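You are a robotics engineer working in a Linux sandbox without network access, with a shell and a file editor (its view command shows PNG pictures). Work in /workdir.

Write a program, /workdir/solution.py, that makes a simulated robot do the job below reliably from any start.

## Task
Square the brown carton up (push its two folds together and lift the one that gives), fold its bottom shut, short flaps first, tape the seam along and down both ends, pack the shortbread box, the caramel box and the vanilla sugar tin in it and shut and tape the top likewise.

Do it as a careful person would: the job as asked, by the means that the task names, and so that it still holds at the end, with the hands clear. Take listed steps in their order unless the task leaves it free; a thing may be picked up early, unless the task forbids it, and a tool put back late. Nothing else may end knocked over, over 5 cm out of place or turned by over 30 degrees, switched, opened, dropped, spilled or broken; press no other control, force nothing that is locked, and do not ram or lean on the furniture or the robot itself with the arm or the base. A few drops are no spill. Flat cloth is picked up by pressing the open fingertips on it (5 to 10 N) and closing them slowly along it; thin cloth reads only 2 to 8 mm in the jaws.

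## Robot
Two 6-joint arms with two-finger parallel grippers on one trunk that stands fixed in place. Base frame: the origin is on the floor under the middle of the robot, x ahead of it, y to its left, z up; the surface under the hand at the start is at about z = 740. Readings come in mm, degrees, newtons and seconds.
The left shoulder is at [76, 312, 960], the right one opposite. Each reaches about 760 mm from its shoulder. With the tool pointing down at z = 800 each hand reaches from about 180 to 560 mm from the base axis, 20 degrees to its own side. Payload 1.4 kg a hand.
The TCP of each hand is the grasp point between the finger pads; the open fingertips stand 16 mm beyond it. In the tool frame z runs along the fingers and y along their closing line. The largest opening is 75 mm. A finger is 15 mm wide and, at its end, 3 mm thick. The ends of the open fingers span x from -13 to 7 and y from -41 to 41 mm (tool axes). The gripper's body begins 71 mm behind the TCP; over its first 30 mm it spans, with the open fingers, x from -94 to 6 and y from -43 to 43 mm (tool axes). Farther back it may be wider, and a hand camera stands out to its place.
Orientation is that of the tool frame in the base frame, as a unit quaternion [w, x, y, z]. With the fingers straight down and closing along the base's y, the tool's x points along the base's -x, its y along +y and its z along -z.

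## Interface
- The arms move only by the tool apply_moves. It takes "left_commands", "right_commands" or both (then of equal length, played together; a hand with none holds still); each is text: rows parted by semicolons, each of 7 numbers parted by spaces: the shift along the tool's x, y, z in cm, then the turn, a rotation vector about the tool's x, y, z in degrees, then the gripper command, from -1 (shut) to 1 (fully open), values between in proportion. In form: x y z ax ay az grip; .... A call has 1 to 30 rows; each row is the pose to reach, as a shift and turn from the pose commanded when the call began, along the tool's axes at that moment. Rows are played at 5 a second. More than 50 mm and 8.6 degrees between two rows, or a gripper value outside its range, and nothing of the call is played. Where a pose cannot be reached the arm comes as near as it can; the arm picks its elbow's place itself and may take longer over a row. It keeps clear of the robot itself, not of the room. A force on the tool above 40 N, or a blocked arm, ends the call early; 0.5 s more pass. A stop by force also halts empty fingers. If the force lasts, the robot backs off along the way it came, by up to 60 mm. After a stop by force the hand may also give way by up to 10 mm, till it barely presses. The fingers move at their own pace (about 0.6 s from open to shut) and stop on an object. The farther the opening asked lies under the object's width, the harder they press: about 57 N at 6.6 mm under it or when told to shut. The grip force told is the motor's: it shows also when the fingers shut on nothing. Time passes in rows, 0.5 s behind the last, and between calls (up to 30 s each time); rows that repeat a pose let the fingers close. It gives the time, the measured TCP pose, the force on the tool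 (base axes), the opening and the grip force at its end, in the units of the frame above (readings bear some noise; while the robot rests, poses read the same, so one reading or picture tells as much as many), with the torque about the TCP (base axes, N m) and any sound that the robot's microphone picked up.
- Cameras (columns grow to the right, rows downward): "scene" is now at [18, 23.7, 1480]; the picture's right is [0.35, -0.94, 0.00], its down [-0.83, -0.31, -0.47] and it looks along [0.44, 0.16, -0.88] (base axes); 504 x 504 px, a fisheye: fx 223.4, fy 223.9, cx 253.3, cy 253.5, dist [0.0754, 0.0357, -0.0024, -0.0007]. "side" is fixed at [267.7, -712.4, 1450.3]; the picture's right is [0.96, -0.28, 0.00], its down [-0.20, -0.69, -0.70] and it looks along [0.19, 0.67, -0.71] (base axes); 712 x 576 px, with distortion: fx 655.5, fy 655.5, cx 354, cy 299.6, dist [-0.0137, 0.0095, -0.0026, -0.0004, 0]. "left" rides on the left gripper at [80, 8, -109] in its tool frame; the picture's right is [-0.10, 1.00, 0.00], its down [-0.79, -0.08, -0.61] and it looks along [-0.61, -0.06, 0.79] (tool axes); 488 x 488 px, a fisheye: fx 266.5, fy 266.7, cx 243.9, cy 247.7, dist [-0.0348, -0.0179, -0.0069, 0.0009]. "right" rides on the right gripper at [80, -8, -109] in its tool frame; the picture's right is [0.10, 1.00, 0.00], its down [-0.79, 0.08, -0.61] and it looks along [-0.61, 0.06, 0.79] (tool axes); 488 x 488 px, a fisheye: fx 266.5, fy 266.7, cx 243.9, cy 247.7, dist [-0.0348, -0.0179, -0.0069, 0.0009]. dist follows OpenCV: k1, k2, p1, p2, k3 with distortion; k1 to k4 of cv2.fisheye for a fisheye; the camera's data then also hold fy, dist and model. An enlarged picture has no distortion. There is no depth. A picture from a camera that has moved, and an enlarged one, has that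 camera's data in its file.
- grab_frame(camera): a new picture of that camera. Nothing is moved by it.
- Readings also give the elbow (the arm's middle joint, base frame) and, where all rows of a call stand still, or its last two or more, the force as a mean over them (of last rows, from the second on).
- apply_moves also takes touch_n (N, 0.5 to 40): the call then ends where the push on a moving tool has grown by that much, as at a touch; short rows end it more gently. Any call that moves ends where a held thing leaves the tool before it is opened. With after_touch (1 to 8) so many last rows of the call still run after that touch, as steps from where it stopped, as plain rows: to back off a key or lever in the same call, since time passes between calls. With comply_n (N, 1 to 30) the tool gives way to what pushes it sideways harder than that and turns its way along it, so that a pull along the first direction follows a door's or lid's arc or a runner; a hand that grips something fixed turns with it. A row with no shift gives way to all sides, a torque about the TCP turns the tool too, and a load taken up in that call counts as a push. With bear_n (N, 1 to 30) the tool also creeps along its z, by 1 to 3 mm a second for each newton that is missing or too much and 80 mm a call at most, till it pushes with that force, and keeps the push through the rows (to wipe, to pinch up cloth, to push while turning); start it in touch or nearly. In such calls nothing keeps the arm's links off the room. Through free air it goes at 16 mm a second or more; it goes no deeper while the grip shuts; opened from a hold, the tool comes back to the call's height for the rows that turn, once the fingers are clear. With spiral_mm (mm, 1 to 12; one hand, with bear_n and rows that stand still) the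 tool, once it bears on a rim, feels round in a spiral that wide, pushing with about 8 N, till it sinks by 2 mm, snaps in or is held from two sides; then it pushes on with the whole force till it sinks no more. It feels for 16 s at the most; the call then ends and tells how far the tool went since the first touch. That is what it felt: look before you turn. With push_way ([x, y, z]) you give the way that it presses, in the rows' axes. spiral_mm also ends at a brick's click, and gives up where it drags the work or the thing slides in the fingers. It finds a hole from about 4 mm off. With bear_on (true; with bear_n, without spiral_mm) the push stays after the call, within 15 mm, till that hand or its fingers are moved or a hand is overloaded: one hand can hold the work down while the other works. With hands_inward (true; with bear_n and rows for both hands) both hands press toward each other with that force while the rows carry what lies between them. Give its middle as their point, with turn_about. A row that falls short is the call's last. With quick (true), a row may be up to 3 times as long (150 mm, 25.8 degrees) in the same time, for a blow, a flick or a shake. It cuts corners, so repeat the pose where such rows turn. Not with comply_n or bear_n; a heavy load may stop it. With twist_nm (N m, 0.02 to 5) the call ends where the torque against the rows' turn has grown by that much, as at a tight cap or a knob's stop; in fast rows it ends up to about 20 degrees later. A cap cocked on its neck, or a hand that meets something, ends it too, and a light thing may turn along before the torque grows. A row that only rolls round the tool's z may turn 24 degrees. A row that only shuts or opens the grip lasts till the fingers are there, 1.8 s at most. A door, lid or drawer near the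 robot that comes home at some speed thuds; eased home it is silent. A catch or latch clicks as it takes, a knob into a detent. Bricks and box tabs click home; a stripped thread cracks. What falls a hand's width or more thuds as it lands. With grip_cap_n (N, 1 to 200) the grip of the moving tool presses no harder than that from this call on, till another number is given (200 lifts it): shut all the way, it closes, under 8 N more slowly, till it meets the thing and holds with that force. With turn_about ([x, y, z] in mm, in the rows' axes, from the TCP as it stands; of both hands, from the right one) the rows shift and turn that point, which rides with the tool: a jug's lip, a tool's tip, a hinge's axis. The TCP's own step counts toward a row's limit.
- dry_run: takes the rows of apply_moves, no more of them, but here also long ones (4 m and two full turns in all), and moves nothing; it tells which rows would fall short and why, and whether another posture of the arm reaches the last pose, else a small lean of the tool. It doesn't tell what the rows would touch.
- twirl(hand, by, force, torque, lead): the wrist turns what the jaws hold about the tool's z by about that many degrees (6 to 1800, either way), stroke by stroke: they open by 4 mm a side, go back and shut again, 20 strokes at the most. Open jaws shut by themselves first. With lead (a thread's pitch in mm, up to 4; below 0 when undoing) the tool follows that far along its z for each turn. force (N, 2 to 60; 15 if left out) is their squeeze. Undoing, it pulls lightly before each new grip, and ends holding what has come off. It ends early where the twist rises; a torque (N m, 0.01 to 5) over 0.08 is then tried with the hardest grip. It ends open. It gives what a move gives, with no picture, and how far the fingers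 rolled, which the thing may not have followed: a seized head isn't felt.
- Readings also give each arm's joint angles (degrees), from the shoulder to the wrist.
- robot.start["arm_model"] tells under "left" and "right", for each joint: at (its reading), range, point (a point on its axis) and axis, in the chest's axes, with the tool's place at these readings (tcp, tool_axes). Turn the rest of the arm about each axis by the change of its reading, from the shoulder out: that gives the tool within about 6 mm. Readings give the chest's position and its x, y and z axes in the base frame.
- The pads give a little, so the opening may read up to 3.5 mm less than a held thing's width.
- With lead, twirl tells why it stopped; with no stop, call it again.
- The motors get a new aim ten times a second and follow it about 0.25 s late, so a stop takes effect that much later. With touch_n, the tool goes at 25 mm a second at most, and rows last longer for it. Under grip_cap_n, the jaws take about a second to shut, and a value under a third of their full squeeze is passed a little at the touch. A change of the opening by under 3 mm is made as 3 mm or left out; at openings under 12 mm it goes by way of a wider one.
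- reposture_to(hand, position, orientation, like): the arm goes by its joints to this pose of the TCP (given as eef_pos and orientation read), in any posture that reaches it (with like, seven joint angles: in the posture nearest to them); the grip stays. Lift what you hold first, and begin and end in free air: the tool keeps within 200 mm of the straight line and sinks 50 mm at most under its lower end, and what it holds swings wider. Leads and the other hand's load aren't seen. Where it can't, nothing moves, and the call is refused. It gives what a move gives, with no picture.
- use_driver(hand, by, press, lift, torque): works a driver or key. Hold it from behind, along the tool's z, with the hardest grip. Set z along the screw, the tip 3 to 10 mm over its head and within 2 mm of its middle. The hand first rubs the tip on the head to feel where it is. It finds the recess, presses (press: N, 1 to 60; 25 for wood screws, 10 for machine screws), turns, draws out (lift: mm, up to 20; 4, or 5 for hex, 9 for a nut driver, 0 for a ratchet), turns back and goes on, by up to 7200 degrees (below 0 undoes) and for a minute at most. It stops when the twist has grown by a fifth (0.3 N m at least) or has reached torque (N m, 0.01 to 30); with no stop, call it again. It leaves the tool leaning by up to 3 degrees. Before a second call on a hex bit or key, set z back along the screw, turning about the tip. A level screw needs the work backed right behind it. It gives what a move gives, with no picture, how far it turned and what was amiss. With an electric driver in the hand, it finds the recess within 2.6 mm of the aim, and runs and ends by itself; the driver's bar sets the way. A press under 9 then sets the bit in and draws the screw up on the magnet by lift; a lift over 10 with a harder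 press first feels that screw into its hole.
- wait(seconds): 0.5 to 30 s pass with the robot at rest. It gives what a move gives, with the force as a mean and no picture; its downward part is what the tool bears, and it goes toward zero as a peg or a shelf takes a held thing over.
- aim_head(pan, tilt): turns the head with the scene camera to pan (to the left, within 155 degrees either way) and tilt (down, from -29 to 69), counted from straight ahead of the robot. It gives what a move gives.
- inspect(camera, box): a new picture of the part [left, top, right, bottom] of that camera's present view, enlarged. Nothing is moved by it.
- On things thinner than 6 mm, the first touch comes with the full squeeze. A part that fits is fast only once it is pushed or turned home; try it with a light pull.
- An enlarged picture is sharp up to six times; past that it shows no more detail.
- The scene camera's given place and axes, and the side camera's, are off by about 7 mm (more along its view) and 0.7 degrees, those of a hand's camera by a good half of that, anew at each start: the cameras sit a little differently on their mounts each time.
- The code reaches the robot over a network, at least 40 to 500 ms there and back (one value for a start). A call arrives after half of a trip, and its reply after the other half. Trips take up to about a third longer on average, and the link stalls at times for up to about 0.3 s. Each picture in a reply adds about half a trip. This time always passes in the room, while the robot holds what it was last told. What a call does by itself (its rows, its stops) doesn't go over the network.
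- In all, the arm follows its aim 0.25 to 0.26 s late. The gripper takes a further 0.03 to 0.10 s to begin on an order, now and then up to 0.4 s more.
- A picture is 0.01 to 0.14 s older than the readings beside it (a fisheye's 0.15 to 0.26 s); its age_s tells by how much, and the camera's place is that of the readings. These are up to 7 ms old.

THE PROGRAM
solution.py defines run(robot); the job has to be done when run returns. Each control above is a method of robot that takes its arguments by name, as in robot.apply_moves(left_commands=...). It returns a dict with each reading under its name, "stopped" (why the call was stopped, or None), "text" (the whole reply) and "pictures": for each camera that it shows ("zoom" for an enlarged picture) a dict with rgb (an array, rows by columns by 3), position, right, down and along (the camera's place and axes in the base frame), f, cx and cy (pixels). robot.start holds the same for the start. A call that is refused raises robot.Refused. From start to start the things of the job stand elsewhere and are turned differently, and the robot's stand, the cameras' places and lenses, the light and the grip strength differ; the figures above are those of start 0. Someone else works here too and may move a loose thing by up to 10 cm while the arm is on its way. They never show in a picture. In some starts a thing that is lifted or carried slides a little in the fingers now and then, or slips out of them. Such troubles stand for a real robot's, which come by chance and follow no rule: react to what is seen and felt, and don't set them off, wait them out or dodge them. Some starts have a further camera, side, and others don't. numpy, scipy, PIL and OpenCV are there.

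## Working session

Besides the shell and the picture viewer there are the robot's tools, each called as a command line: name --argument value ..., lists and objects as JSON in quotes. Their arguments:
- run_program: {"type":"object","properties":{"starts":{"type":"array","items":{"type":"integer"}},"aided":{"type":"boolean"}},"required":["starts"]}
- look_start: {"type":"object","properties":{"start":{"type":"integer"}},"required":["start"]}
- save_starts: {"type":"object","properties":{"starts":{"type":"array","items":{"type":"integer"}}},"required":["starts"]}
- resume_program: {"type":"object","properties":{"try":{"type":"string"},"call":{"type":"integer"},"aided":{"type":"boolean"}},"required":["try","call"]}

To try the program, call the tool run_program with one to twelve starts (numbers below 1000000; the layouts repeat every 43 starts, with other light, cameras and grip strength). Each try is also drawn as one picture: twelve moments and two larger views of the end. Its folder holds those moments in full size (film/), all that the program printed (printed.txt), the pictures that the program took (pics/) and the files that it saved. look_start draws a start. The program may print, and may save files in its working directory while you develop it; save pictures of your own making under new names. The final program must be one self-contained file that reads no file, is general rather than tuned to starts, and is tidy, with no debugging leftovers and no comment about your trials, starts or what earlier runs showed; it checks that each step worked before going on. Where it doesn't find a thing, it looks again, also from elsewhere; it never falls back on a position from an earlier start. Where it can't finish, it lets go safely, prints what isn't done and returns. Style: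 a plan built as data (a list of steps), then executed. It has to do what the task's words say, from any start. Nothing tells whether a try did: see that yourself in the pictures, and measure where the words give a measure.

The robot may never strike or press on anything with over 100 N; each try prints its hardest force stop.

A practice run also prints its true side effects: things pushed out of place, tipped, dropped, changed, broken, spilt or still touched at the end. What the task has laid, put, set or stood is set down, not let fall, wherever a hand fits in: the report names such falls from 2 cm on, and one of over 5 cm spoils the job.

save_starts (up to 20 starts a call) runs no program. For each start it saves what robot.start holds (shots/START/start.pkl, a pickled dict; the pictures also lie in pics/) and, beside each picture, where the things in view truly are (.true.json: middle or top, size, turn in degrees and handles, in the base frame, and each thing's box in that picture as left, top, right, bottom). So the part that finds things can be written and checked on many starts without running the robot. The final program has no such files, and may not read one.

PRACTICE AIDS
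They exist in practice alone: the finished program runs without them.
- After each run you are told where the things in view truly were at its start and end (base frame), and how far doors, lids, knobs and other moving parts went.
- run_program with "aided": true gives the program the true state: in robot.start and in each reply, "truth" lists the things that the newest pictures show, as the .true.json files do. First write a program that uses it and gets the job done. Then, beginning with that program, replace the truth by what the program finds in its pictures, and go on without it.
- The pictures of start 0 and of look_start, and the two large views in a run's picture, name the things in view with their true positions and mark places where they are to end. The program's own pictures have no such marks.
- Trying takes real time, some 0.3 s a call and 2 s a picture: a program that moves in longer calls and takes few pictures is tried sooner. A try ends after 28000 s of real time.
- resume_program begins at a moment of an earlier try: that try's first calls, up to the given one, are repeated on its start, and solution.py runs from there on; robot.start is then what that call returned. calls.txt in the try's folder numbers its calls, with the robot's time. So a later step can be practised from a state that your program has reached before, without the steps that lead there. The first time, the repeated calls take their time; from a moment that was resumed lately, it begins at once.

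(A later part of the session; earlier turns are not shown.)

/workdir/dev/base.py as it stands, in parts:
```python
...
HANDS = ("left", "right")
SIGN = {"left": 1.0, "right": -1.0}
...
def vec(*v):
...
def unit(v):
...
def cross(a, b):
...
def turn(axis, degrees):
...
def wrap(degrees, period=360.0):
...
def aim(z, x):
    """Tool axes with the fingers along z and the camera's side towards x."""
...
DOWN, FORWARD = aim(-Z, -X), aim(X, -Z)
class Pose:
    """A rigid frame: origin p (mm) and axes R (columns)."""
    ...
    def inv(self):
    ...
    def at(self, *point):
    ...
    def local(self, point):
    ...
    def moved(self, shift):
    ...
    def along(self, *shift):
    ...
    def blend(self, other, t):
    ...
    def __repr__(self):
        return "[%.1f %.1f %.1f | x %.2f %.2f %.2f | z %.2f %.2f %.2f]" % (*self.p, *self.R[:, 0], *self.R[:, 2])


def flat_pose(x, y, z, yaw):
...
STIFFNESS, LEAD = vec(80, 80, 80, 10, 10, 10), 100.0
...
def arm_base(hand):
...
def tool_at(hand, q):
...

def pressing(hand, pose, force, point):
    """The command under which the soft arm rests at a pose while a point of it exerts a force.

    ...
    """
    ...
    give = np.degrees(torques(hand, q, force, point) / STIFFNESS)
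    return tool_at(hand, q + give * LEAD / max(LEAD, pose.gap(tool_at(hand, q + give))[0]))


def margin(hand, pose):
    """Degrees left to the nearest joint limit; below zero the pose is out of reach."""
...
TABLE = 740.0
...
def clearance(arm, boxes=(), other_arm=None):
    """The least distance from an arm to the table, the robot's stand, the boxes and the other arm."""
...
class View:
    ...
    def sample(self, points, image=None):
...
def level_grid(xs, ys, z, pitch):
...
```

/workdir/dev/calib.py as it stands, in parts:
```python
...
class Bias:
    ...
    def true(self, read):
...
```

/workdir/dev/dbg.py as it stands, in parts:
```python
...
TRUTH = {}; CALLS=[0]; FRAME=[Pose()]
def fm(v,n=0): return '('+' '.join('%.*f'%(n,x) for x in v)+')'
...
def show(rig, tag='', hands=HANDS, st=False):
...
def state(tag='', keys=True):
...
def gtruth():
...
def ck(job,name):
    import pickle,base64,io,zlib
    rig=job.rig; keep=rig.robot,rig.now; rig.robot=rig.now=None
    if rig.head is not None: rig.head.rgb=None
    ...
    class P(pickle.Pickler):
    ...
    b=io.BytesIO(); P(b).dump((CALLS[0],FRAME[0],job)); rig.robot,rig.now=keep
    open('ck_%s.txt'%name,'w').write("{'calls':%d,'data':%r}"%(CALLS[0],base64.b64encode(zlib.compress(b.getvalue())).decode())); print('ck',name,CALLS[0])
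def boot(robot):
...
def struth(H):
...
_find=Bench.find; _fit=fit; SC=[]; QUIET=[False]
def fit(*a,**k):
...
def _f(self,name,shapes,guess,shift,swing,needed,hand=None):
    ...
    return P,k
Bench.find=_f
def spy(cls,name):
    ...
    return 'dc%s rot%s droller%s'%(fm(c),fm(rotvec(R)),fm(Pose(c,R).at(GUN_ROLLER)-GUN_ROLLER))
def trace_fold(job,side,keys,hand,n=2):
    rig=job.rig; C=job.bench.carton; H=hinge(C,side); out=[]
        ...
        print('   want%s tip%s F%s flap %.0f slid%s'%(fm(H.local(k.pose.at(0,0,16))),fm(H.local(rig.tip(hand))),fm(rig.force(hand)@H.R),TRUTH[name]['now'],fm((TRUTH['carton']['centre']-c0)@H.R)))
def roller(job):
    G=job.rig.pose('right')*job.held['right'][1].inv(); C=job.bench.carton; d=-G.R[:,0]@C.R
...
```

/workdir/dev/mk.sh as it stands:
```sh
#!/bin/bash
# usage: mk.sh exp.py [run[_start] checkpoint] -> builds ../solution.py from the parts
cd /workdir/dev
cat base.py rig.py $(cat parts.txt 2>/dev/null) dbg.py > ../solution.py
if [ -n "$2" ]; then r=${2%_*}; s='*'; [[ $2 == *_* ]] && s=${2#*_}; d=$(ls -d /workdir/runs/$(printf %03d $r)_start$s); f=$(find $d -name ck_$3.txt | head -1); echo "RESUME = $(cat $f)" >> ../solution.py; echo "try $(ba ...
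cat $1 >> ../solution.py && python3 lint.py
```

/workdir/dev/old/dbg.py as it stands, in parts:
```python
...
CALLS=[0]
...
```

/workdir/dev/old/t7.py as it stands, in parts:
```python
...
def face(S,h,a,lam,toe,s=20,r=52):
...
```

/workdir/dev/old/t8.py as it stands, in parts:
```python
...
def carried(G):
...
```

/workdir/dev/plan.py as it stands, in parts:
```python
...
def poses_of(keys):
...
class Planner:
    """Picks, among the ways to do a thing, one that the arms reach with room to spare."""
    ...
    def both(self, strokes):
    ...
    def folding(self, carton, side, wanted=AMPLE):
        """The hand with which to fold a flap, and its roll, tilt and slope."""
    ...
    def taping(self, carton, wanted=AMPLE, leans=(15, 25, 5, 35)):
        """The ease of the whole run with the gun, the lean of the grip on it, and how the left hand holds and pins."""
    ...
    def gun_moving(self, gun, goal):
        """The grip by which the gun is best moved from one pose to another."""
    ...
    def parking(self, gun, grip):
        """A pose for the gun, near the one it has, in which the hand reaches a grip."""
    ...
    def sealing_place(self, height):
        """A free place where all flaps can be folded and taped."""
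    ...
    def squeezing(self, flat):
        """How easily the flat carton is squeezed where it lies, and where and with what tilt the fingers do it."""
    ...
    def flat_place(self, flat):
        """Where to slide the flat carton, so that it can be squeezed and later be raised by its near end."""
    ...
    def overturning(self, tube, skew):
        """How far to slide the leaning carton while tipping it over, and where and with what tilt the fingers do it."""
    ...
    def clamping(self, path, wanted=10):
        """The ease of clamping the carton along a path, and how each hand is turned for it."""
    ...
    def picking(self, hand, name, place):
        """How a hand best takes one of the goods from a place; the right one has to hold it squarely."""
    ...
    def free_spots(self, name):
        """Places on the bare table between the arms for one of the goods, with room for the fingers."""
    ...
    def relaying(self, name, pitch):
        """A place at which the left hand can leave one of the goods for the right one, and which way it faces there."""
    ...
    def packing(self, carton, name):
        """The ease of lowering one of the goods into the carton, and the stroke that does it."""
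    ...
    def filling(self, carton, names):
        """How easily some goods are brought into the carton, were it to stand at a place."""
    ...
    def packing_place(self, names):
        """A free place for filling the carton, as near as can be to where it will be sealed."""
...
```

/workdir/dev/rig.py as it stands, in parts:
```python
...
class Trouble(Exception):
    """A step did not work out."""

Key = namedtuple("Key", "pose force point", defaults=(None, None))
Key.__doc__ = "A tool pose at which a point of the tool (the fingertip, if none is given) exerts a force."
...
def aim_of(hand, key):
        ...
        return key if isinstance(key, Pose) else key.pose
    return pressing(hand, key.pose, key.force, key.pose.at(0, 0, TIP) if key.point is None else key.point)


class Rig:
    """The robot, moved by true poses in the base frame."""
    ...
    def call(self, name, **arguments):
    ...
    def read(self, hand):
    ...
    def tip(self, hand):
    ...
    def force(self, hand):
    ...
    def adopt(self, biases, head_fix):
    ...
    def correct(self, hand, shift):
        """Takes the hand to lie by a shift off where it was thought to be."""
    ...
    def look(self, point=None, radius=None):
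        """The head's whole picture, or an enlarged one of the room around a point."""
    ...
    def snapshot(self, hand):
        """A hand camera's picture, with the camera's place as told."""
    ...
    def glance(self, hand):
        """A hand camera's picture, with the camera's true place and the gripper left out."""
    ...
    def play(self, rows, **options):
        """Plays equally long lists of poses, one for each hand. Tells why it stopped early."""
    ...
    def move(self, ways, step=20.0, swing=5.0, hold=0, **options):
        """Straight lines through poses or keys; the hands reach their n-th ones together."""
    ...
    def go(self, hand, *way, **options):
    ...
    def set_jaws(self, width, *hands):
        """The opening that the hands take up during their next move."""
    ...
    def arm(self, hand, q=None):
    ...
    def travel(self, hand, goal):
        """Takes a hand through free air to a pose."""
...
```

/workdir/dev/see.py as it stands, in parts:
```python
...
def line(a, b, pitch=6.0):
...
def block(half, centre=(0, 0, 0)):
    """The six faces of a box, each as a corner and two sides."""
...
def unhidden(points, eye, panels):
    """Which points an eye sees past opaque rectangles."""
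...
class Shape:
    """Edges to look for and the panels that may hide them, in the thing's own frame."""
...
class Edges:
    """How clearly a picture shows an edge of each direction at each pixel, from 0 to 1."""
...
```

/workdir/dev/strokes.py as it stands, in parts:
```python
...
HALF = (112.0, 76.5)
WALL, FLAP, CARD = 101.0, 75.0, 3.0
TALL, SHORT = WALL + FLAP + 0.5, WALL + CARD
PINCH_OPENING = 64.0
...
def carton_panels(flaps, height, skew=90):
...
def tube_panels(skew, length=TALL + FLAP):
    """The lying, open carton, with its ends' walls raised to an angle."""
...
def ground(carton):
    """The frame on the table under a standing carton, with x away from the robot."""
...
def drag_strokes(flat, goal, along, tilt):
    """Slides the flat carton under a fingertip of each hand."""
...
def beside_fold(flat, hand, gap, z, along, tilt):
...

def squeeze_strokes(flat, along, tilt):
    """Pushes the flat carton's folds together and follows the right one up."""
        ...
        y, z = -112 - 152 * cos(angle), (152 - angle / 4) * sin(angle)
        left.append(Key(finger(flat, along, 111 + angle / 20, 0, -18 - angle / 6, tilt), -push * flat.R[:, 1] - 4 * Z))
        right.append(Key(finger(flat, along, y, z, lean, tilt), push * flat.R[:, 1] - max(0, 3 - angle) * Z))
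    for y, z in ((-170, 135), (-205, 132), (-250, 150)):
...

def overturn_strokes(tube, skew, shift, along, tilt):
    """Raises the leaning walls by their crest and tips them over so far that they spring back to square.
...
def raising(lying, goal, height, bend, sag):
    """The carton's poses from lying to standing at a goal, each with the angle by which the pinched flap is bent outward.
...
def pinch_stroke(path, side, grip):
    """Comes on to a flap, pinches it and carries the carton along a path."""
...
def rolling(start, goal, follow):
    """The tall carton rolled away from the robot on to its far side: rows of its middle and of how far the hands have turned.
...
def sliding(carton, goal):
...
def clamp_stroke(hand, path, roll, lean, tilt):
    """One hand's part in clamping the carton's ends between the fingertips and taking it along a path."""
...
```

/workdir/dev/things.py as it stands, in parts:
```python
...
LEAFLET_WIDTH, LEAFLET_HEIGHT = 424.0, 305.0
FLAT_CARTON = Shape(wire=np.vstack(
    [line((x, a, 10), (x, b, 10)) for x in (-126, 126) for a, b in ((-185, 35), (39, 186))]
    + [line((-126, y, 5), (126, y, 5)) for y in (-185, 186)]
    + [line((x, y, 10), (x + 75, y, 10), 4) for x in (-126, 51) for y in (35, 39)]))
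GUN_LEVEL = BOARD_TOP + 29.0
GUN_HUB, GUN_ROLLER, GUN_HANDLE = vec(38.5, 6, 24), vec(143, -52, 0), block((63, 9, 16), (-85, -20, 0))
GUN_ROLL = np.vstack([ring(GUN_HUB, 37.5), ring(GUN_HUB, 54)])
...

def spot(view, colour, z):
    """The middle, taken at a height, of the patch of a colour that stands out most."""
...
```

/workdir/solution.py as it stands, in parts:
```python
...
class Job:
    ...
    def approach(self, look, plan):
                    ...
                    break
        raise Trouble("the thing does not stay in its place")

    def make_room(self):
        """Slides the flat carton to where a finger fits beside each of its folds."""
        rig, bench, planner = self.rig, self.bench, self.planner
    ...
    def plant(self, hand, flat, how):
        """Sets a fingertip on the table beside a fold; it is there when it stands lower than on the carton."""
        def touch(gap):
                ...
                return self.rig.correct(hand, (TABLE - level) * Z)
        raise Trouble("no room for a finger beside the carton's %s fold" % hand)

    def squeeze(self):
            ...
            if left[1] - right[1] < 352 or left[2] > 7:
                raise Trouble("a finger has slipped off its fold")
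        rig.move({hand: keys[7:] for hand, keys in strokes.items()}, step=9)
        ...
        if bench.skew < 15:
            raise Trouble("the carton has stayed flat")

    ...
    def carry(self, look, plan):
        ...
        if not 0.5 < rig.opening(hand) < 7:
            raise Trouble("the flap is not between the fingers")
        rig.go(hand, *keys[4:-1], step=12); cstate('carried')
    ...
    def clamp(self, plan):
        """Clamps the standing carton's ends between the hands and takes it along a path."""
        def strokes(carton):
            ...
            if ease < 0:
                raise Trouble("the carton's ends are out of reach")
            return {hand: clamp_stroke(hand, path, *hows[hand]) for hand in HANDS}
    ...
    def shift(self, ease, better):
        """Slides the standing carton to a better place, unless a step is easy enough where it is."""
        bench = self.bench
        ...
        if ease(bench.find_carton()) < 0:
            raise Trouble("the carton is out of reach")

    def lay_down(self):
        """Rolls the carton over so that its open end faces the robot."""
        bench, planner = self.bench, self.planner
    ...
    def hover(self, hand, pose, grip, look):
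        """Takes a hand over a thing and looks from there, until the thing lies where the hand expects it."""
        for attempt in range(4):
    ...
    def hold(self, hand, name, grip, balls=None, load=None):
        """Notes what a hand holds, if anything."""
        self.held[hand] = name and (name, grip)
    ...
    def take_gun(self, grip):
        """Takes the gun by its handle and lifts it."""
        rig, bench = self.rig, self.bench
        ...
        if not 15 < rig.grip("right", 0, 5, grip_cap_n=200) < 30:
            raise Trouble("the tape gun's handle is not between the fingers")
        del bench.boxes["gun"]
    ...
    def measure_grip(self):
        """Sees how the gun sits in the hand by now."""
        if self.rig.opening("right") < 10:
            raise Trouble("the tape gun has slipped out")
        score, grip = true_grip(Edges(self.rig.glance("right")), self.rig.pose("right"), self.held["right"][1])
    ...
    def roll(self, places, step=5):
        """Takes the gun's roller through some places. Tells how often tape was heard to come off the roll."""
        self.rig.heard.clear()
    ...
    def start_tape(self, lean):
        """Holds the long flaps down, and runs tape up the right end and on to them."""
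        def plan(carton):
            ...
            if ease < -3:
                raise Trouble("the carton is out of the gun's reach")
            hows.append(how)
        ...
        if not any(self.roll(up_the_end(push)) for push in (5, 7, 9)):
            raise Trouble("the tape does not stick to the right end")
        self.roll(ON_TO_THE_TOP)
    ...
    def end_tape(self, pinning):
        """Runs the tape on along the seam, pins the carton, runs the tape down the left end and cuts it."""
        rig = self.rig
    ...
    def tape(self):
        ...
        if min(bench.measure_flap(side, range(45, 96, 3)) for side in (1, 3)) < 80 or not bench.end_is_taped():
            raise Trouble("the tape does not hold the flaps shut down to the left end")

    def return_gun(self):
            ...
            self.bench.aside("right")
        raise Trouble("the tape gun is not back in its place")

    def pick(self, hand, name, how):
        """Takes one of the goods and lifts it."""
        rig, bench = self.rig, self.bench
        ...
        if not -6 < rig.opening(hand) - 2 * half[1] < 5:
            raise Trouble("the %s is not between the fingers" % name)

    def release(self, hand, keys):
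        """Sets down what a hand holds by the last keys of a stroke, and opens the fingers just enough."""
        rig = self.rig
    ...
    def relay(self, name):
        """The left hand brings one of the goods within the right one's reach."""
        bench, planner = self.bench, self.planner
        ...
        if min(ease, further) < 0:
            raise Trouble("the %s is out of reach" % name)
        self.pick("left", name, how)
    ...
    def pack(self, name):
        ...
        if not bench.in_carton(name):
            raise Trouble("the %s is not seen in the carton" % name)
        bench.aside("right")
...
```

```bash
cd /workdir/dev; cp bench.py old/bench_b.py; cp job.py old/job_c.py; cp plan.py old/plan_c.py; cp things.py old/things_c.py
cat > bench.py <<'E'


# ---------------------------------------------------------------- the bench

SURVEY_POSTURES = ((-4, 16, 107, 75, 40, -28), (-12, 5, 135, 25, 36, 48), (17, -26, 146, -3, 41, 58),
                   (20, -17, 149, 7, 90, 78), (54, 22, 107, 48, 144, 19), (45, 38, 75, 65, 113, -9),
                   (54, 51, 49, 62, 95, 40), (56, -26, 98, 78, 99, 16), (31, -1, 123, 19, 129, -31),
                   (67, 11, 118, 48, 114, -94))

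Form = namedtuple("Form", "pose size skew flaps", defaults=(None,))
Form.__doc__ = "How the carton is: lying, with its length, or standing, with its rim's height and its flaps' angles."


def with_flaps(form, angle, *sides):
    return form._replace(flaps=tuple(angle if side in sides else form.flaps[side] for side in range(4)))


def panels_of(form):
    return carton_panels(form.flaps, form.size, form.skew) if form.flaps else tube_panels(form.skew, form.size)


def flap_rim(corner, u, v, pitch=6.0):
    return np.vstack([line(corner, corner + v, pitch), line(corner + u, corner + u + v, pitch),
                      line(corner + v, corner + u + v, pitch)])


def looks_of(form):
    """The carton's edges that show in a picture, and how well they have to match it."""
    panels = panels_of(form)
    if not form.flaps:
        return (FLAT_CARTON, 0.35) if form.skew < 10 else (Shape(panels), 0.38)
    lines = [flap_rim(*flap) for flap in panels[4:]]
    for (corner, u, v), angle in zip(panels, form.flaps):
        lines += [line(corner, corner + v), line(corner + v, corner + u + v)] + [line(corner, corner + u)] * (angle > 25)
    return Shape(panels, np.vstack(lines)), 0.26


class Bench:
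    """What is known of the table and the things on it, and the looks that keep it up to date."""

    def __init__(self, rig):
        self.rig, self.boxes = rig, rig.boxes
        self.edge, self.edges, self.gun = None, None, None
        self.forms, self.fallen = [], set()

    @property
    def form(self):
        return self.forms[0]

    @property
    def carton(self):
        return self.form.pose

    def aside(self, *hands, wide=False):
        """Takes hands out of the head's view."""
        for hand in hands:
            s = SIGN[hand]
            self.rig.travel(hand, Pose((200, 560 * s, 1000), turn(Z, 60 * s) @ DOWN) if wide
                            else Pose((290, 390 * s, 1000), DOWN))

    def calibrate(self):
        """Finds, from pictures of the table by all cameras, how the arms and cameras differ from their readings."""
        rig = self.rig
        rig.adopt(rig.bias, Pose())
        self.boxes.update(low=(Pose((450, 0, 780)), vec(300, 700, 40)), high=(Pose((720, 0, 890)), vec(220, 700, 150)))
        rig.set_jaws(75, *HANDS)
        self.aside(*HANDS, wide=True)
        rig.call("aim_head", pan=0, tilt=58)
        rig.look()
        views = [rig.look(vec(450, y, TABLE), radius) for y, radius in ((-120, 340), (270, 350), (-480, 385))]
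        shots = []
        for hand in HANDS:
            for q in SURVEY_POSTURES:
                rig.travel(hand, rig.bias[hand].true(tool_at(hand, q)))
                view = rig.snapshot(hand)
                shots.append((hand, rig.read(hand), view))
            self.aside(hand, wide=True)
        rig.adopt(*calibrate(views, shots))

    def survey(self):
        """Finds the table's edge, the leaflet, the goods and the gun with their boards, and the flat carton."""
        self.aside(*HANDS, wide=True)
        view = self.rig.look()
        self.edge = table_edge(view)
        score, foot, lean = find_leaflet(Edges(view))
        if score < 0.5:
            raise Trouble("the leaflet was not found")
        sheet = vec(22, LEAFLET_WIDTH / 2, LEAFLET_HEIGHT / 2)
        self.boxes["leaflet"] = (foot * Pose(R=turn(Y, lean))).along(20, 0, sheet[2]), sheet
        middle = [self.find_goods(name) for name in GOODS][1]
        for name, size, load in (("goods board", GOODS_BOARD, middle), ("gun board", GUN_BOARD, self.find_gun(view))):
            guess = flat_pose(*load.p[:2], TABLE + size[2] / 2, load.yaw)
            self.boxes[name] = self.find(name, [(Shape(block(size / 2)[-1:]), 0.4, guess)], 30, 12)[0], size / 2
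        self.expect(Form(flat_pose(415, -75, TABLE, -5), TALL + FLAP, 2))
        self.find_carton(140, 35)
        for name in ("low", "high"):
            self.boxes.pop(name, None)

    def find(self, name, candidates, shift, swing, hand=None):
        """The pose and the number of the best of some shapes, each given with the match it needs and a guess.

        The first look is the head's, or that of a hand over the thing. The next ones go farther afield.
        """
        points = np.vstack([guess.at(shape.wire[:, :3]) for shape, _, guess in candidates])
        middle = (points.min(0) + points.max(0)) / 2
        size = np.linalg.norm(points - middle, axis=1).max()
        for attempt in range(3):
            if attempt:
                self.aside(*HANDS, wide=True)
                shift, swing = max(shift, 125), max(swing, 35)
            if hand and not attempt:
                view = self.rig.glance(hand)
            else:
                view = self.rig.look(middle, size + 0.6 * shift) if attempt < 2 else self.look_over(middle)
            self.edges = Edges(view)
            fits = [fit(self.edges, shape, guess, shift, swing, 5 + shift / 45) for shape, _, guess in candidates]
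            spare = [score - needed for (score, _), (_, needed, _) in zip(fits, candidates)]
            if max(spare) > 0:
                return fits[np.argmax(spare)][1], np.argmax(spare)
        raise Trouble("the %s was not found" % name)

    def look_over(self, point):
        """A picture of a place by the camera of the nearer hand."""
        hand = "left" if point[1] > 0 else "right"
        out = unit((point - arm_base(hand)) * (1, 1, 0))
        reach = np.clip((point - arm_base(hand)) @ out - 160, 230, 380)
        self.rig.travel(hand, Pose(arm_base(hand) + reach * out + 40 * Z, aim(-Z, -out)))
        view = self.rig.glance(hand)
        self.aside(hand, wide=True)
        return view

    def level_at(self, point, board):
        """The height at which a thing rests: on its board, across the board's edge or on the table."""
        if board not in self.boxes:
            return BOARD_TOP
        frame, half = self.boxes[board]
        return np.interp(np.max(np.abs(frame.local(point)[:2]) - half[:2]), (-10, 30), (BOARD_TOP, TABLE))

    def find_goods(self, name):
        """Finds one of the goods by its colour and edges; one that has fallen may lie on any face."""
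        (size, colour), upright = GOODS[name], Pose(R=turn(Y, 90))
        ways = [(size / 2, Pose()), (size[[0, 2, 1]] / 2, Pose()), (size / 2, upright)][:3 if name in self.fallen else 1]
        for attempt in range(3):
            if attempt:
                self.aside(*HANDS, wide=True)
            last = self.boxes[name][0].p if name in self.boxes else vec(500, 200, TABLE)
            view = self.rig.look() if attempt < 2 else self.look_over(last)
            guess = spot(view, colour, BOARD_TOP + 0.7 * size[2])
            edges = Edges(self.rig.look(guess, 90) if attempt < 2 else view)
            fits = []
            for half, way in ways:
                extent = np.abs(way.R @ half)
                start = flat_pose(*guess[:2], self.level_at(guess, "goods board") + extent[2], 0)
                score, pose = fit(edges, Shape(block(extent)), start, extent[2] - 6, 90, 5)
                fits.append((score * (top_share(edges.view, pose, extent, colour) > 0.2), pose * way, half))
            score, pose, half = max(fits, key=lambda found: found[0])
            print('  goods',name[:5],[round(f[0],2) for f in fits],fm([*pose.p,pose.yaw]),fm([*TRUTH[name]['centre'],TRUTH[name]['yaw']]) if name in TRUTH else '')
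            if score > 0.28:
                self.boxes[name] = pose, half
                return pose
        raise Trouble("the %s was not found" % name)

    def refind_goods(self, name, hand):
        """A closer look at one of the goods from a hand over it; the head looks for it if it is gone."""
        pose, half = self.boxes[name]
        level = flat_pose(*pose.p, Pose(R=aim(Z, cross(pose.R[:, 1], Z))).yaw)
        way, view = level.inv() * pose, self.rig.glance(hand)
        extent = np.abs(way.R @ half)
        score, level = fit(Edges(view), Shape(block(extent)), level, 16, 10, 4)
        print('   refind %.2f top %.2f'%(score,top_share(view, level, extent, GOODS[name][1])), fm([*level.p[:2],level.yaw]), fm([*TRUTH[name]['centre'],TRUTH[name]['yaw']]) if name in TRUTH else '')
        if score < 0.3 or top_share(view, level, extent, GOODS[name][1]) < 0.2:
            raise Trouble("the %s is not where it was" % name)
        self.boxes[name] = level * way, half
        return level * way

    def in_carton(self, name):
        """Whether the right hand, from over the open carton, sees one of the goods in it."""
        inside = self.carton.at(level_grid((-90, 90), (-65, 65), 55 - SHORT, 3))
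        s = share(self.rig.glance("right"), inside, GOODS[name][1]); print('   inside %.2f'%s)
        return s > 0.04

    def note_gun(self, pose):
        self.gun, self.boxes["gun"] = pose, (pose, vec(155, 62, 29))
        return pose

    def find_gun(self, view=None, hand=None):
        """The gun, by its colour in a whole picture, or else near where it was."""
        guess, shift, swing = self.gun, 20, 15
        if view:
            x, y, _ = spot(view, RED, 795)
            guess = flat_pose(x, y, self.level_at(vec(x, y, 0), "gun board") + GUN_LEVEL, 0)
            shift, swing = 120, 180 if "gun" in self.fallen else 40
        return self.note_gun(self.find("tape gun", [(GUN, 0.45, guess)], shift, swing, hand)[0])

    def expect(self, *forms):
        """Notes the forms that the carton may have by now, the likeliest first."""
        corners = np.array([corner + a * u + b * v for corner, u, v in panels_of(forms[0]) for a in (0, 1) for b in (0, 1)])
        low, high = corners.min(0), corners.max(0)
        self.forms, self.boxes["carton"] = forms, (forms[0].pose.along(*(low + high) / 2), (high - low) / 2)

    def find_carton(self, shift=20, swing=10):
        """Finds the carton, and which of the expected forms it has."""
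        pose, best = self.find("carton", [(*looks_of(form), form.pose) for form in self.forms], shift, swing)
        self.expect(self.forms[best]._replace(pose=pose))
        return pose

    def measure_flap(self, side, angles):
        """Finds, in the last picture of the carton, which of some angles a flap has come to rest at."""
        def score(angle):
            panels = panels_of(with_flaps(self.form, angle, side))
            wire = flap_rim(*panels[4 + side], 4)
            wire = wire[unhidden(wire[:, :3], self.carton.local(self.edges.view.pose.p), panels)]
            return self.edges.at(self.carton.at(wire[:, :3]), wire[:, 3:] @ self.carton.R.T, 1.5) if len(wire) else 0.0

        self.expect(with_flaps(self.form, max(angles, key=score), side))
        return self.form.flaps[side]

    def end_is_taped(self):
        """Whether, in the last picture of the carton, the middle of its left end is more orange than the card beside it."""
        def orange(y):
            points = self.carton.at([[(HALF[0] + 2, y + dy, z) for dy in (-6, 0, 6)] for z in (-28, -34, -40)])
            red, _, blue = np.median(self.edges.view.sample(points), axis=(0, 1)) + 10
            return math.log(red / blue)

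        print('   orange',[round(orange(y),2) for y in (-52,0,52)])
        return orange(0) > min(orange(-52), orange(52)) + 0.25
E
python3 - <<'E'
s=open('things.py').read()
a=s.index('FLAT_CARTON = '); b=s.index('GUN_HUB, ')
s=s[:a]+'''FLAT_CARTON = Shape(wire=np.vstack(
    [line((x, a, 10), (x, b, 10)) for x in (-126, 126) for a, b in ((-260, -40), (-36, 111))]
    + [line((-126, y, 5), (126, y, 5)) for y in (-260, 111)]
    + [line((x, y, 10), (x + 75, y, 10), 4) for x in (-126, 51) for y in (-40, -36)]))
GUN_LEVEL = 29.0
'''+s[b:]
s=s.replace('''def spot(view''','''def top_share(view, pose, half, colour):
    return share(view, pose.at(level_grid((-half[0], half[0]), (-half[1], half[1]), half[2], 3)), colour)


def spot(view''')
open('things.py','w').write(s)
E
cat > job.py <<'E'


# ---------------------------------------------------------------- the steps

class Job:
    """The steps of the job. Each can be begun anew after it went wrong, and checks its outcome."""

    def __init__(self, robot):
        self.rig = Rig(robot)
        self.bench = Bench(self.rig)
        self.planner = Planner(self.bench)
        self.held, self.gun_home, self.attempt = dict.fromkeys(HANDS), None, 0

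    def calibrate(self):
        self.bench.calibrate()

    def survey(self):
        self.bench.survey()

    def approach(self, plan):
        """Takes hands to where their strokes on the carton begin, and anew if it has been moved meanwhile."""
        for attempt in range(4):
            planned, strokes = self.bench.carton, plan(self.bench.carton)
            for hand, keys in strokes.items():
                self.rig.travel(hand, poses_of(keys)[0])
            if np.all(np.array(planned.gap(self.bench.find_carton())) < (5, 3)):
                return strokes
        raise Trouble("the carton does not stay in its place")

    def hover(self, hand, pose, grip, look):
        """Takes a hand over a thing and looks from there, until the thing lies where the hand expects it."""
        for attempt in range(4):
            self.rig.travel(hand, reaching(pose * grip)[0])
            expected, pose = pose, look()
            if np.all(np.array(expected.gap(pose)) < (12, 8)):
                return pose
        raise Trouble("the thing does not stay in its place")

    def hold(self, hand, name=None, grip=None, balls=np.zeros((0, 4)), load=None):
        """Notes what a hand holds, if anything."""
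        self.held[hand], self.rig.carried[hand], self.rig.load[hand] = name and (name, grip), balls, load

    # Squaring the carton up

    def make_room(self):
        """Slides the flat carton to where a finger fits beside each of its folds."""
        rig, bench, planner = self.rig, self.bench, self.planner
        for attempt in range(3):
            flat = bench.carton
            goal = planner.flat_place(flat)
            if goal is flat:
                return
            how = planner.best(product((0, 30), (20, 10, 0)), lambda *how: planner.both(drag_strokes(flat, goal, *how)))[1]
            rig.move(self.approach(lambda flat: drag_strokes(flat, goal, *how)), step=6)
            bench.expect(bench.form._replace(pose=goal))
            bench.aside(*HANDS)
            bench.find_carton(30)

    def plant(self, hand, how):
        """Sets a fingertip on the table beside a fold; it is there when it stands lower than on the carton."""
        def touch(gap):
            rig.go(hand, rig.sent[hand].moved(max(0, TABLE + 25 - rig.tip(hand)[2]) * Z),
                   beside_fold(flat, hand, gap, 22, *how), step=12)
            rig.go(hand, Key(beside_fold(flat, hand, gap, -4, *how), -4 * Z), step=6, hold=1)
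            return rig.tip(hand)[2]

        rig, flat = self.rig, self.bench.carton
        top = touch(-25)
        for gap in (8, 13, 4, 19, 0):
            level = touch(gap)
            print('   plant',hand,gap,'%.1f %.1f'%(top,level))
            if level < top - 3.5:
                return rig.correct(hand, (TABLE - level) * Z)
        raise Trouble("no room for a finger beside the carton's %s fold" % hand)

    def squeeze(self):
        """Pushes the flat carton's folds together and lifts the one that gives."""
        def plan(flat):
            hows.append(self.planner.squeezing(flat)[1])
            return squeeze_strokes(flat, *hows[-1], lead=LEAD + 12 * self.attempt)

        rig, bench, hows = self.rig, self.bench, []
        if bench.form.skew > 15:
            return
        rig.set_jaws(0, *HANDS)
        self.make_room()
        strokes = self.approach(plan)
        for hand in HANDS:
            self.plant(hand, hows[-1])
        flat = bench.form
        bench.expect(*(flat._replace(skew=skew) for skew in (42, 2, 18, 24, 30, 36, 48, 54, 60)))
        for stage in range(1, 7):
            rig.move({hand: keys[stage:stage + 1] for hand, keys in strokes.items()}, step=8)
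            left, right = (flat.pose.local(rig.tip(hand)) for hand in HANDS)
            print('   sq',stage,fm(left),fm(right),fm(rig.force('left')@flat.pose.R),fm(rig.force('right')@flat.pose.R))
            if left[1] - right[1] < 352 or left[2] > 7:
                raise Trouble("a finger has slipped off its fold")
        rig.move({hand: keys[7:] for hand, keys in strokes.items()}, step=9)
        bench.aside(*HANDS)
        bench.find_carton()
        if bench.form.skew < 15:
            raise Trouble("the carton has stayed flat")

    def square(self):
        """Tips the leaning walls over until they stay upright."""
        def plan(tube):
            hows.append(self.planner.overturning(tube, bench.form.skew)[1])
            return overturn_strokes(tube, bench.form.skew, *hows[-1])[0]

        rig, bench, hows = self.rig, self.bench, []
        for attempt in range(2):
            if bench.form.skew >= 82:
                return
            rig.set_jaws(0, *HANDS)
            strokes, leaning = self.approach(plan), bench.form
            _, away, over = overturn_strokes(leaning.pose, leaning.skew, *hows[-1])
            slid = leaning.pose.along(0, -hows[-1][0], 0)
            bench.expect(*(Form(slid, leaning.size, skew) for skew in (90, 30, 38, 46, 54, 62, *range(70, 112, 4))))
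            rig.move(strokes, step=9)
            rig.go("left", away, away.pose.moved(130 * Z + 60 * Y))
            rig.go("right", *over[:2], step=7)
            rig.call("wait", seconds=15)
            rig.go("right", *over[2:], step=9)
            bench.aside(*HANDS)
            bench.find_carton(30)
        if not 74 <= bench.form.skew <= 106:
            raise Trouble("the carton is not square")

    # Turning and moving the carton

    def stand_up(self, height):
        """Raises the lying carton by its upper flap and stands it, with that end up, where it is needed."""
        def plan(lying):
            ease, (place, hand, grip, bend, sag) = planner.raising(lying, height, goal)
            if ease < -5:
                raise Trouble("the carton's flap is out of reach")
            places.append(place)
            rig.set_jaws(PINCH_OPENING, hand)
            return {hand: pinch_stroke(raising(lying, place, height, bend, sag), 3, grip)}

        rig, bench, planner, places = self.rig, self.bench, self.planner, []
        if not bench.form.flaps:
            goal = planner.sealing_place(TALL) if height == TALL else planner.packing_place(list(GOODS))
            (hand, keys), = self.approach(plan).items()
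            lying = bench.form
            standing = Form(places[-1], height, lying.skew, (0, 0, 0, -8))
            rig.go(hand, *keys[1:3], step=10)
            rig.set_jaws(0, hand)
            rig.go(hand, keys[3], step=7, hold=3)
            if not 0.5 < rig.opening(hand) < 7:
                raise Trouble("the flap is not between the fingers")
            bench.expect(standing, lying)
            rig.go(hand, *keys[4:-1], step=12)
            rig.grip(hand, 30)
            rig.go(hand, keys[-1], step=12)
            bench.expect(*(standing._replace(skew=skew) for skew in (range(74, 103, 4) if height == TALL else [90])))
            bench.aside(hand)
            bench.find_carton(30, 15)
        for side in range(4):
            bench.measure_flap(side, range(-30, 16, 2))
        print('   flaps',bench.form.flaps,bench.form.skew)

    def clamp(self, path_from, *outcomes):
        """Clamps the standing carton's ends between the hands and takes it along a path."""
        def plan(carton):
            path = path_from(carton)
            ease, hows = self.planner.clamping(path)
            if ease < 0:
                raise Trouble("the carton's ends are out of reach")
            return {hand: clamp_stroke(hand, path, *hows[hand]) for hand in HANDS}

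        self.rig.set_jaws(0, *HANDS)
        strokes = self.approach(plan)
        self.bench.expect(*outcomes)
        self.rig.move(strokes, step=8)
        self.bench.aside(*HANDS)
        self.bench.find_carton(35, 12)

    def shift(self, ease, better):
        """Slides the standing carton to a better place, unless a step is easy enough where it is."""
        bench = self.bench
        for attempt in range(3):
            if ease(bench.carton) >= 7:
                return
            goal = better()
            if np.all(np.array(goal.gap(bench.carton)) < (8, 2)):
                break
            self.clamp(lambda carton: sliding(carton, goal), bench.form._replace(pose=goal))
        if ease(bench.carton) < -2:
            raise Trouble("the carton is out of reach")

    def lay_down(self):
        """Rolls the carton over so that its open end faces the robot."""
        bench, planner = self.bench, self.planner
        if bench.form.flaps:
            place, follow = planner.rolling(ground(bench.carton), planner.packing_place(list(GOODS)))[1]
            self.clamp(lambda carton: rolling(ground(carton), place, follow), Form(place, TALL + CARD, 90), bench.form)
        if bench.form.flaps:
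            raise Trouble("the carton has not rolled over")

    # Folding

    def fold(self, side):
        """Folds a flap in, and again if it springs back too far."""
        def plan(carton):
            hand, *how = planner.folding(carton, side)[1]
            rig.set_jaws(0, hand)
            return {hand: fold_stroke(carton, side, min(bench.form.flaps[side], 50), *how)}

        rig, bench, planner = self.rig, self.bench, self.planner
        usual = (85, 47)[side % 2]
        for attempt in range(2):
            if bench.form.flaps[side] >= usual - 10:
                return
            self.shift(lambda carton: planner.folding(carton, side, 7)[0], lambda: planner.sealing_place(bench.form.size))
            (hand, keys), = self.approach(plan).items()
            folded = with_flaps(bench.form, usual, side)
            bench.expect(folded, bench.form, with_flaps(folded, usual / 2, side))
            rig.go(hand, keys[1], step=7)
            rig.go(hand, keys[2], step=8)
            rig.go(hand, *keys[3:], step=6)
            if side % 2 == 0:
                rig.call("wait", seconds=20)
            rig.go(hand, *poses_of(keys[7:3:-1]), keys[4].pose.moved(45 * Z), step=12)
            bench.expect(*(folded._replace(skew=skew) for skew in {folded.skew, (folded.skew + 90) / 2, 90}))
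            bench.aside(hand)
            bench.find_carton()
            print('   rest',bench.measure_flap(side, range(-12, 112, 3)),bench.form.skew); state()
        if bench.form.flaps[side] < usual - 20:
            raise Trouble("the flap does not stay down")

    # The tape gun

    def hold_gun(self, grip):
        self.hold("right", "gun", grip, gun_balls(grip)[0], (GUN_WEIGHT, grip.local(GUN_CENTRE)))

    def take_gun(self, grip):
        """Takes the gun by its handle and lifts it."""
        rig, bench = self.rig, self.bench
        rig.set_jaws(55, "right")
        gun = self.hover("right", bench.gun, grip, lambda: bench.find_gun(hand="right"))
        self.gun_home = self.gun_home or gun
        rig.go("right", *reaching(gun * grip), step=12, hold=1)
        if not 15 < rig.grip("right", 0, 5, grip_cap_n=200) < 30:
            raise Trouble("the tape gun's handle is not between the fingers")
        del bench.boxes["gun"]
        self.hold_gun(grip)
        rig.go("right", rig.sent["right"].moved(40 * Z), step=10)

    def measure_grip(self):
        """Sees how the gun sits in the hand by now."""
        if self.rig.opening("right") < 10:
            raise Trouble("the tape gun has slipped out")
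        score, grip = true_grip(Edges(self.rig.glance("right")), self.rig.pose("right"), self.held["right"][1])
        print('    grip %.2f moved %s'%(score,fm(grip.gap(self.held["right"][1]))))
        if score > 0.3:
            self.hold_gun(grip)
        return self.held["right"][1]

    def lay_gun(self, place):
        rig = self.rig
        rig.travel("right", (place * self.held["right"][1]).moved(45 * Z))
        pose = place * self.measure_grip()
        rig.go("right", pose.moved(25 * Z), pose.moved(6 * Z), step=6)
        self.hold("right")
        self.bench.note_gun(place)
        rig.go("right", pose, step=3, hold=1)
        rig.grip("right", 55)
        rig.go("right", reaching(pose)[0], step=12)

    def move_gun(self, place):
        self.take_gun(*self.planner.gun_moving(self.bench.gun, place)[1])
        self.lay_gun(place)

    def return_gun(self):
        for attempt in range(3):
            if np.all(np.array(self.bench.find_gun().gap(self.gun_home)) < (25, 15)):
                return
            self.move_gun(self.gun_home)
            self.bench.aside("right", wide=True)
        raise Trouble("the tape gun is not back in its place")

    # Taping

    def roll(self, places, step=5):
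        """Takes the gun's roller through some places. Tells how often tape was heard to come off the roll."""
        self.rig.heard.clear()
        self.rig.go("right", *tape_stroke(self.bench.carton, self.held["right"][1], places), step=step)
        print('   roll',places[-1],''.join(w[0] for w in self.rig.heard),roller(self))
        return self.rig.heard.count("rip")

    def start_tape(self, lean):
        """Holds the long flaps down, and runs tape up the right end and on to them."""
        def plan(carton):
            ease, how = self.planner.taping(carton, 10, [lean])
            if ease < -3:
                raise Trouble("the carton is out of the gun's reach")
            hows.append(how)
            return {"right": tape_stroke(carton, self.held["right"][1], up_the_end(0)), "left": hold_stroke(carton, *how[1])}

        rig, bench, hows = self.rig, self.bench, []
        rig.set_jaws(56, "left")
        holding, unsealed = self.approach(plan)["left"], bench.form
        for key, opening in zip(holding[1:], (56, 44, 30, 24)):
            rig.set_jaws(opening, "left")
            rig.go("left", key, step=6)
        show(rig,'hold',['left'])
        self.measure_grip()
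        if not any(self.roll(up_the_end(push)) for push in (5, 7, 9)):
            raise Trouble("the tape does not stick to the right end")
        self.roll(ON_TO_THE_TOP)
        bench.expect(with_flaps(unsealed, 90, 0, 1, 2, 3), unsealed)
        rig.go("left", holding[-1].pose, holding[-2].pose.moved(8 * Z), holding[0].pose.moved(75 * bench.carton.R[:, 0]), step=10)
        rig.set_jaws(PIN_OPENING, "left")
        bench.aside("left", wide=True)
        return pin_stroke(bench.carton, *hows[-1][2])

    def end_tape(self, pinning):
        """Runs the tape on along the seam, pins the carton, runs the tape down the left end and cuts it."""
        rig = self.rig
        self.measure_grip()
        self.roll(ALONG_THE_SEAM)
        rig.travel("left", pinning[0].pose)
        rig.go("left", *pinning[1:], step=7)
        self.measure_grip()
        self.roll(OVER_THE_EDGE)
        for push in (7, 9):
            self.roll(down_the_end(push)[:2])
            if self.roll(down_the_end(push)[2:]):
                break
        for slant in (57, 68):
            self.roll(cutting(slant))
            if "snap" in rig.heard:
                break
        self.roll(OFF_THE_END, 12)
        rig.go("left", *pinning[1::-1], step=10)
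        self.bench.aside("left", wide=True)

    def sealed(self):
        """Whether, in the last picture, both long flaps lie shut and tape runs down the left end."""
        return min(self.bench.measure_flap(side, range(30, 96, 3)) for side in (1, 3)) > 80 and self.bench.end_is_taped()

    def tape(self):
        bench, planner = self.bench, self.planner
        if self.attempt and self.sealed():
            return
        self.shift(lambda carton: planner.taping(carton, 10)[0], lambda: planner.sealing_place(bench.form.size))
        lean = planner.taping(bench.carton, 10)[1][0]
        (place,) = planner.parking(bench.find_gun(), gun_grip(lean))[1]
        if np.any(np.array(place.gap(bench.gun)) > 1):
            self.move_gun(place)
        self.take_gun(gun_grip(lean))
        self.end_tape(self.start_tape(lean))
        self.lay_gun(bench.gun)
        bench.aside("right", wide=True)
        bench.find_carton(30, 15)
        if not self.sealed():
            raise Trouble("the tape does not hold the flaps shut down to the left end")

    # Packing

    def pick(self, hand, name, how):
        """Takes one of the goods and lifts it."""
        rig, bench = self.rig, self.bench
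        pose, half = bench.boxes[name]
        grip, seated = (goods_grip(2 * half, PACKING[name][0], *how[:n]) for n in (4, 2))
        rig.set_jaws(75, hand)
        pose = self.hover(hand, pose, grip, lambda: bench.refind_goods(name, hand))
        rig.go(hand, *reaching(pose * grip), step=10, hold=1)
        rig.grip(hand, 0, 7, grip_cap_n=GOODS_SQUEEZE)
        self.hold(hand, name, seated, goods_balls(2 * half, seated), (GOODS_WEIGHT, seated.local((0, 0, 0))))
        bench.boxes[name] = Pose(), half
        rig.go(hand, rig.sent[hand].moved(35 * Z), step=8)
        show(rig,'picked',[hand])
        if not -6 < rig.opening(hand) - 2 * half[1] < 5:
            raise Trouble("the %s is not between the fingers" % name)

    def release(self, hand, keys):
        """Sets down what a hand holds by the last keys of a stroke, and opens the fingers just enough."""
        rig = self.rig
        rig.go(hand, *keys[:-1], step=7)
        rig.load[hand] = None
        rig.go(hand, keys[-1], step=3, hold=1)
        show(rig,'down',[hand])
        self.hold(hand)
        rig.grip(hand, rig.opening(hand) + 12, grip_cap_n=200)

    def set_down(self, hand, place, grip):
        name, pose = self.held[hand][0], place * grip
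        self.rig.travel(hand, pose.moved(45 * Z))
        self.release(hand, [pose.moved(8 * Z), pose, Key(pose, -3 * Z)])
        self.bench.boxes[name] = place, self.bench.boxes[name][1]
        self.rig.set_jaws(75, hand)
        self.rig.go(hand, reaching(pose)[0], step=12)

    def relay(self, name):
        """The left hand brings one of the goods within the right one's reach."""
        bench, planner = self.bench, self.planner
        place, half = bench.boxes[name]
        ease, how = planner.picking("left", name, place)
        further, spot = planner.relaying(name, how[1])
        print('   picking %.0f'%ease,how)
        if min(ease, further) < 0:
            raise Trouble("the %s is out of reach" % name)
        self.pick("left", name, how)
        self.set_down("left", spot[0], goods_grip(2 * half, PACKING[name][0], spot[1], how[1]))
        bench.aside("left", wide=True)

    def pack(self, name):
        def plan(carton):
            ease, keys = planner.packing(carton, name)
            if ease < -2:
                raise Trouble("the carton is out of reach")
            return {"right": keys}

        rig, bench, planner = self.rig, self.bench, self.planner
        if name in bench.fallen:
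            self.approach(plan)
            if bench.in_carton(name):
                return bench.aside("right")
            bench.aside("right", wide=True)
        bench.find_goods(name)
        self.shift(lambda carton: planner.filling(carton, [name]) + 3, lambda: planner.packing_place([name]))
        if planner.picking("right", name, bench.boxes[name][0])[0] < 5:
            self.relay(name)
        self.pick("right", name, planner.picking("right", name, bench.boxes[name][0])[1])
        keys = self.approach(plan)["right"]
        rig.go("right", *keys[1:3], step=10)
        self.release("right", keys[3:])
        rig.go("right", *keys[-3::-1], step=10)
        if not bench.in_carton(name):
            bench.fallen.add(name)
            raise Trouble("the %s is not seen in the carton" % name)
        bench.aside("right")
        bench.find_carton()

    # After a step went wrong

    def back_off(self, hand):
        """Takes the force off a hand, lets go of a flap, and draws the hand back and up out of the carton's way."""
        rig, bench = self.rig, self.bench
        if self.held[hand] and rig.grip(hand, 0, 7) < 10:
            name = self.held[hand][0]
            bench.fallen.add(name)
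            if name in GOODS:
                bench.boxes[name] = flat_pose(*rig.tip(hand)[:2], TABLE, 0), bench.boxes[name][1]
            self.hold(hand)
        rig.play({hand: [rig.sent[hand].blend(rig.pose(hand), k / 8) for k in range(1, 9)]})
        if not self.held[hand]:
            rig.grip(hand, rig.opening(hand) + 12, grip_cap_n=200)
        for shift in (-30 * rig.sent[hand].R[:, 2], *[40 * Z] * 5):
            if clearance(rig.arm(hand), bench.boxes.values())[0] > 20 or margin(hand, rig.sent[hand].moved(shift)) < 0:
                break
            rig.go(hand, rig.sent[hand].moved(shift), step=10)

    def put_away(self, hand):
        """Lays down whatever a hand still holds."""
        name, grip = self.held[hand]
        if name == "gun":
            return self.lay_gun(self.bench.gun)
        ease, (place,) = self.planner.best(zip(self.planner.free_spots(name)), lambda place: self.planner.ease(
            hand, reaching(place * grip), 75, ignore=[name]), 5)
        self.set_down(hand, place, grip)

    def recover(self):
        """Frees the hands, takes them away, and looks at the carton and the gun anew."""
        for hand in HANDS:
            self.back_off(hand)
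        for hand in HANDS:
            if self.held[hand]:
                self.put_away(hand)
            self.bench.aside(hand, wide=True)
        if "low" not in self.bench.boxes:
            self.bench.find_carton(60, 25)
            if "gun" not in self.bench.boxes:
                self.bench.find_gun(self.rig.look())

    def finish(self):
        self.bench.aside(*HANDS, wide=True)


# ---------------------------------------------------------------- the plan

def closing(end):
    return [("fold the %s's left short flap" % end, Job.fold, 0),
            ("fold the %s's right short flap" % end, Job.fold, 2),
            ("fold the %s's near long flap" % end, Job.fold, 1),
            ("fold the %s's far long flap" % end, Job.fold, 3),
            ("tape the %s along and down both ends" % end, Job.tape)]


PLAN = [("calibrate the arms and cameras", Job.calibrate),
        ("find the things", Job.survey),
        ("push the carton's folds together", Job.squeeze),
        ("square the carton up", Job.square),
        ("stand it bottom up", Job.stand_up, TALL),
        *closing("bottom"),
        ("roll it on to its side", Job.lay_down),
        ("stand it on its bottom", Job.stand_up, SHORT),
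        *[("pack the %s" % name, Job.pack, name) for name in GOODS],
        *closing("top"),
        ("put the tape gun back", Job.return_gun),
        ("take the hands clear", Job.finish)]
ATTEMPTS = 4
E
python3 - <<'E'
s=open('base.py').read()
s=s.replace("def pressing(hand, pose, force, point):","def pressing(hand, pose, force, point, lead=LEAD):").replace("q + give * LEAD / max(LEAD, pose","q + give * lead / max(lead, pose")
open('base.py','w').write(s)
s=open('rig.py').read()
s=s.replace('"pose force point", defaults=(None, None))','"pose force point lead", defaults=(None, None, LEAD))').replace("if key.point is None else key.point)","if key.point is None else key.point, key.lead)")
open('rig.py','w').write(s)
s=open('strokes.py').read()
s=s.replace("def squeeze_strokes(flat, along, tilt):","def squeeze_strokes(flat, along, tilt, lead=LEAD):")
s=s.replace("-push * flat.R[:, 1] - 4 * Z))","-push * flat.R[:, 1] - 4 * Z,\n                        lead=lead))").replace("max(0, 3 - angle) * Z))","max(0, 3 - angle) * Z, lead=lead))")
open('strokes.py','w').write(s)
s=open('dbg.py').read()
a=s.index('def _f('); b=s.index('Bench.find=_f')
s=s[:a]+'''def _f(self,name,cands,shift,swing,hand=None):
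    SC.clear(); P,k=_find(self,name,cands,shift,swing,hand); T=None; n=len(cands); extra=''
    try:
        if name=='carton':
            f=self.forms[k]; extra='sk%.0f %s'%(f.skew,'' if f.flaps else 'lying')
            if f.flaps: T=struth(f.size)
            else: c=TRUTH['carton']; T=flat_pose(*c['centre'][:2],740,wrap(c['yaw']+90,180))
        elif name=='tape gun': T=gtruth()
    except KeyError: pass
    if not QUIET[0] or len(SC)>n: print('  see %s %s sc %.2f%s %s'%(name[:9],fm([*P.p[:2],P.yaw]),max(SC[-n:]),' (retry %.2f)'%max(SC[:n]) if len(SC)>n else '',extra), '' if T is None else 'err '+fm([*(P.p-T.p)[:2],wrap(P.yaw-T.yaw,180)],1))
    return P,k
'''+s[b:]
s=s.replace("    rig=job.rig; keep=rig.robot,rig.now;","    rig=job.rig; job.bench.edges=None if name[0]!='!' else job.bench.edges; keep=rig.robot,rig.now;")
s+='''
def drive(robot,first=0,last=99):
    import time,traceback
    job=boot(robot)
    for number,(what,step,*arguments) in list(enumerate(PLAN))[first:last]:
        for job.attempt in range(ATTEMPTS):
            print('== %d %s [%d] call %d t %.0f cpu %.0f'%(number,what,job.attempt,CALLS[0],job.rig.now['clock'],time.process_time()))
            try:
                step(job,*arguments); break
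            except (Trouble,robot.Refused) as trouble:
                print('TROUBLE',trouble,'@',[f.name for f in traceback.extract_tb(trouble.__traceback__)][1:]); state()
                try: job.recover()
                except (Trouble,robot.Refused) as t2: print('TROUBLE in recover',t2)
        else:
            print('GAVE UP'); return job
        e=job.bench.edges; ck(job,str(number+1)); job.bench.edges=e
    print('FINISHED'); return job
'''
s=s.replace("; print('ck',name,CALLS[0])","")
open('dbg.py','w').write(s)
E
cat > e.py <<'E'
def run(robot):
    drive(robot)
E
./mk.sh e.py
```

```text
NO ATTR height 2378
NO ATTR height 2379
built
```

```bash
cd /workdir/dev; python3 - <<'E'
s=open('dbg.py').read()
a=s.index('def trace_fold'); b=s.index('def roller')
s=s[:a]+s[b:]
open('dbg.py','w').write(s)
E
./mk.sh e.py
cat > pr.sh <<'E'
#!/bin/bash
# pr.sh [N[_start]] [from step] [to step]
d=$(ls -d /workdir/runs/* | sort -t/ -k4 -n | tail -1)
if [ -n "$1" ] && [ "$1" != last ]; then r=${1%_*}; s='*'; [[ $1 == *_* ]] && s=${1#*_}; d=$(ls -d /workdir/runs/$(printf %03d $r)_start$s); fi
for x in $d; do echo $x; awk -v a=${2:-0} -v b=${3:-99} '/^== /{n=$2} n>=a && n<=b' $x/printed.txt | cut -c1-170; done
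E
```

```text
built
```

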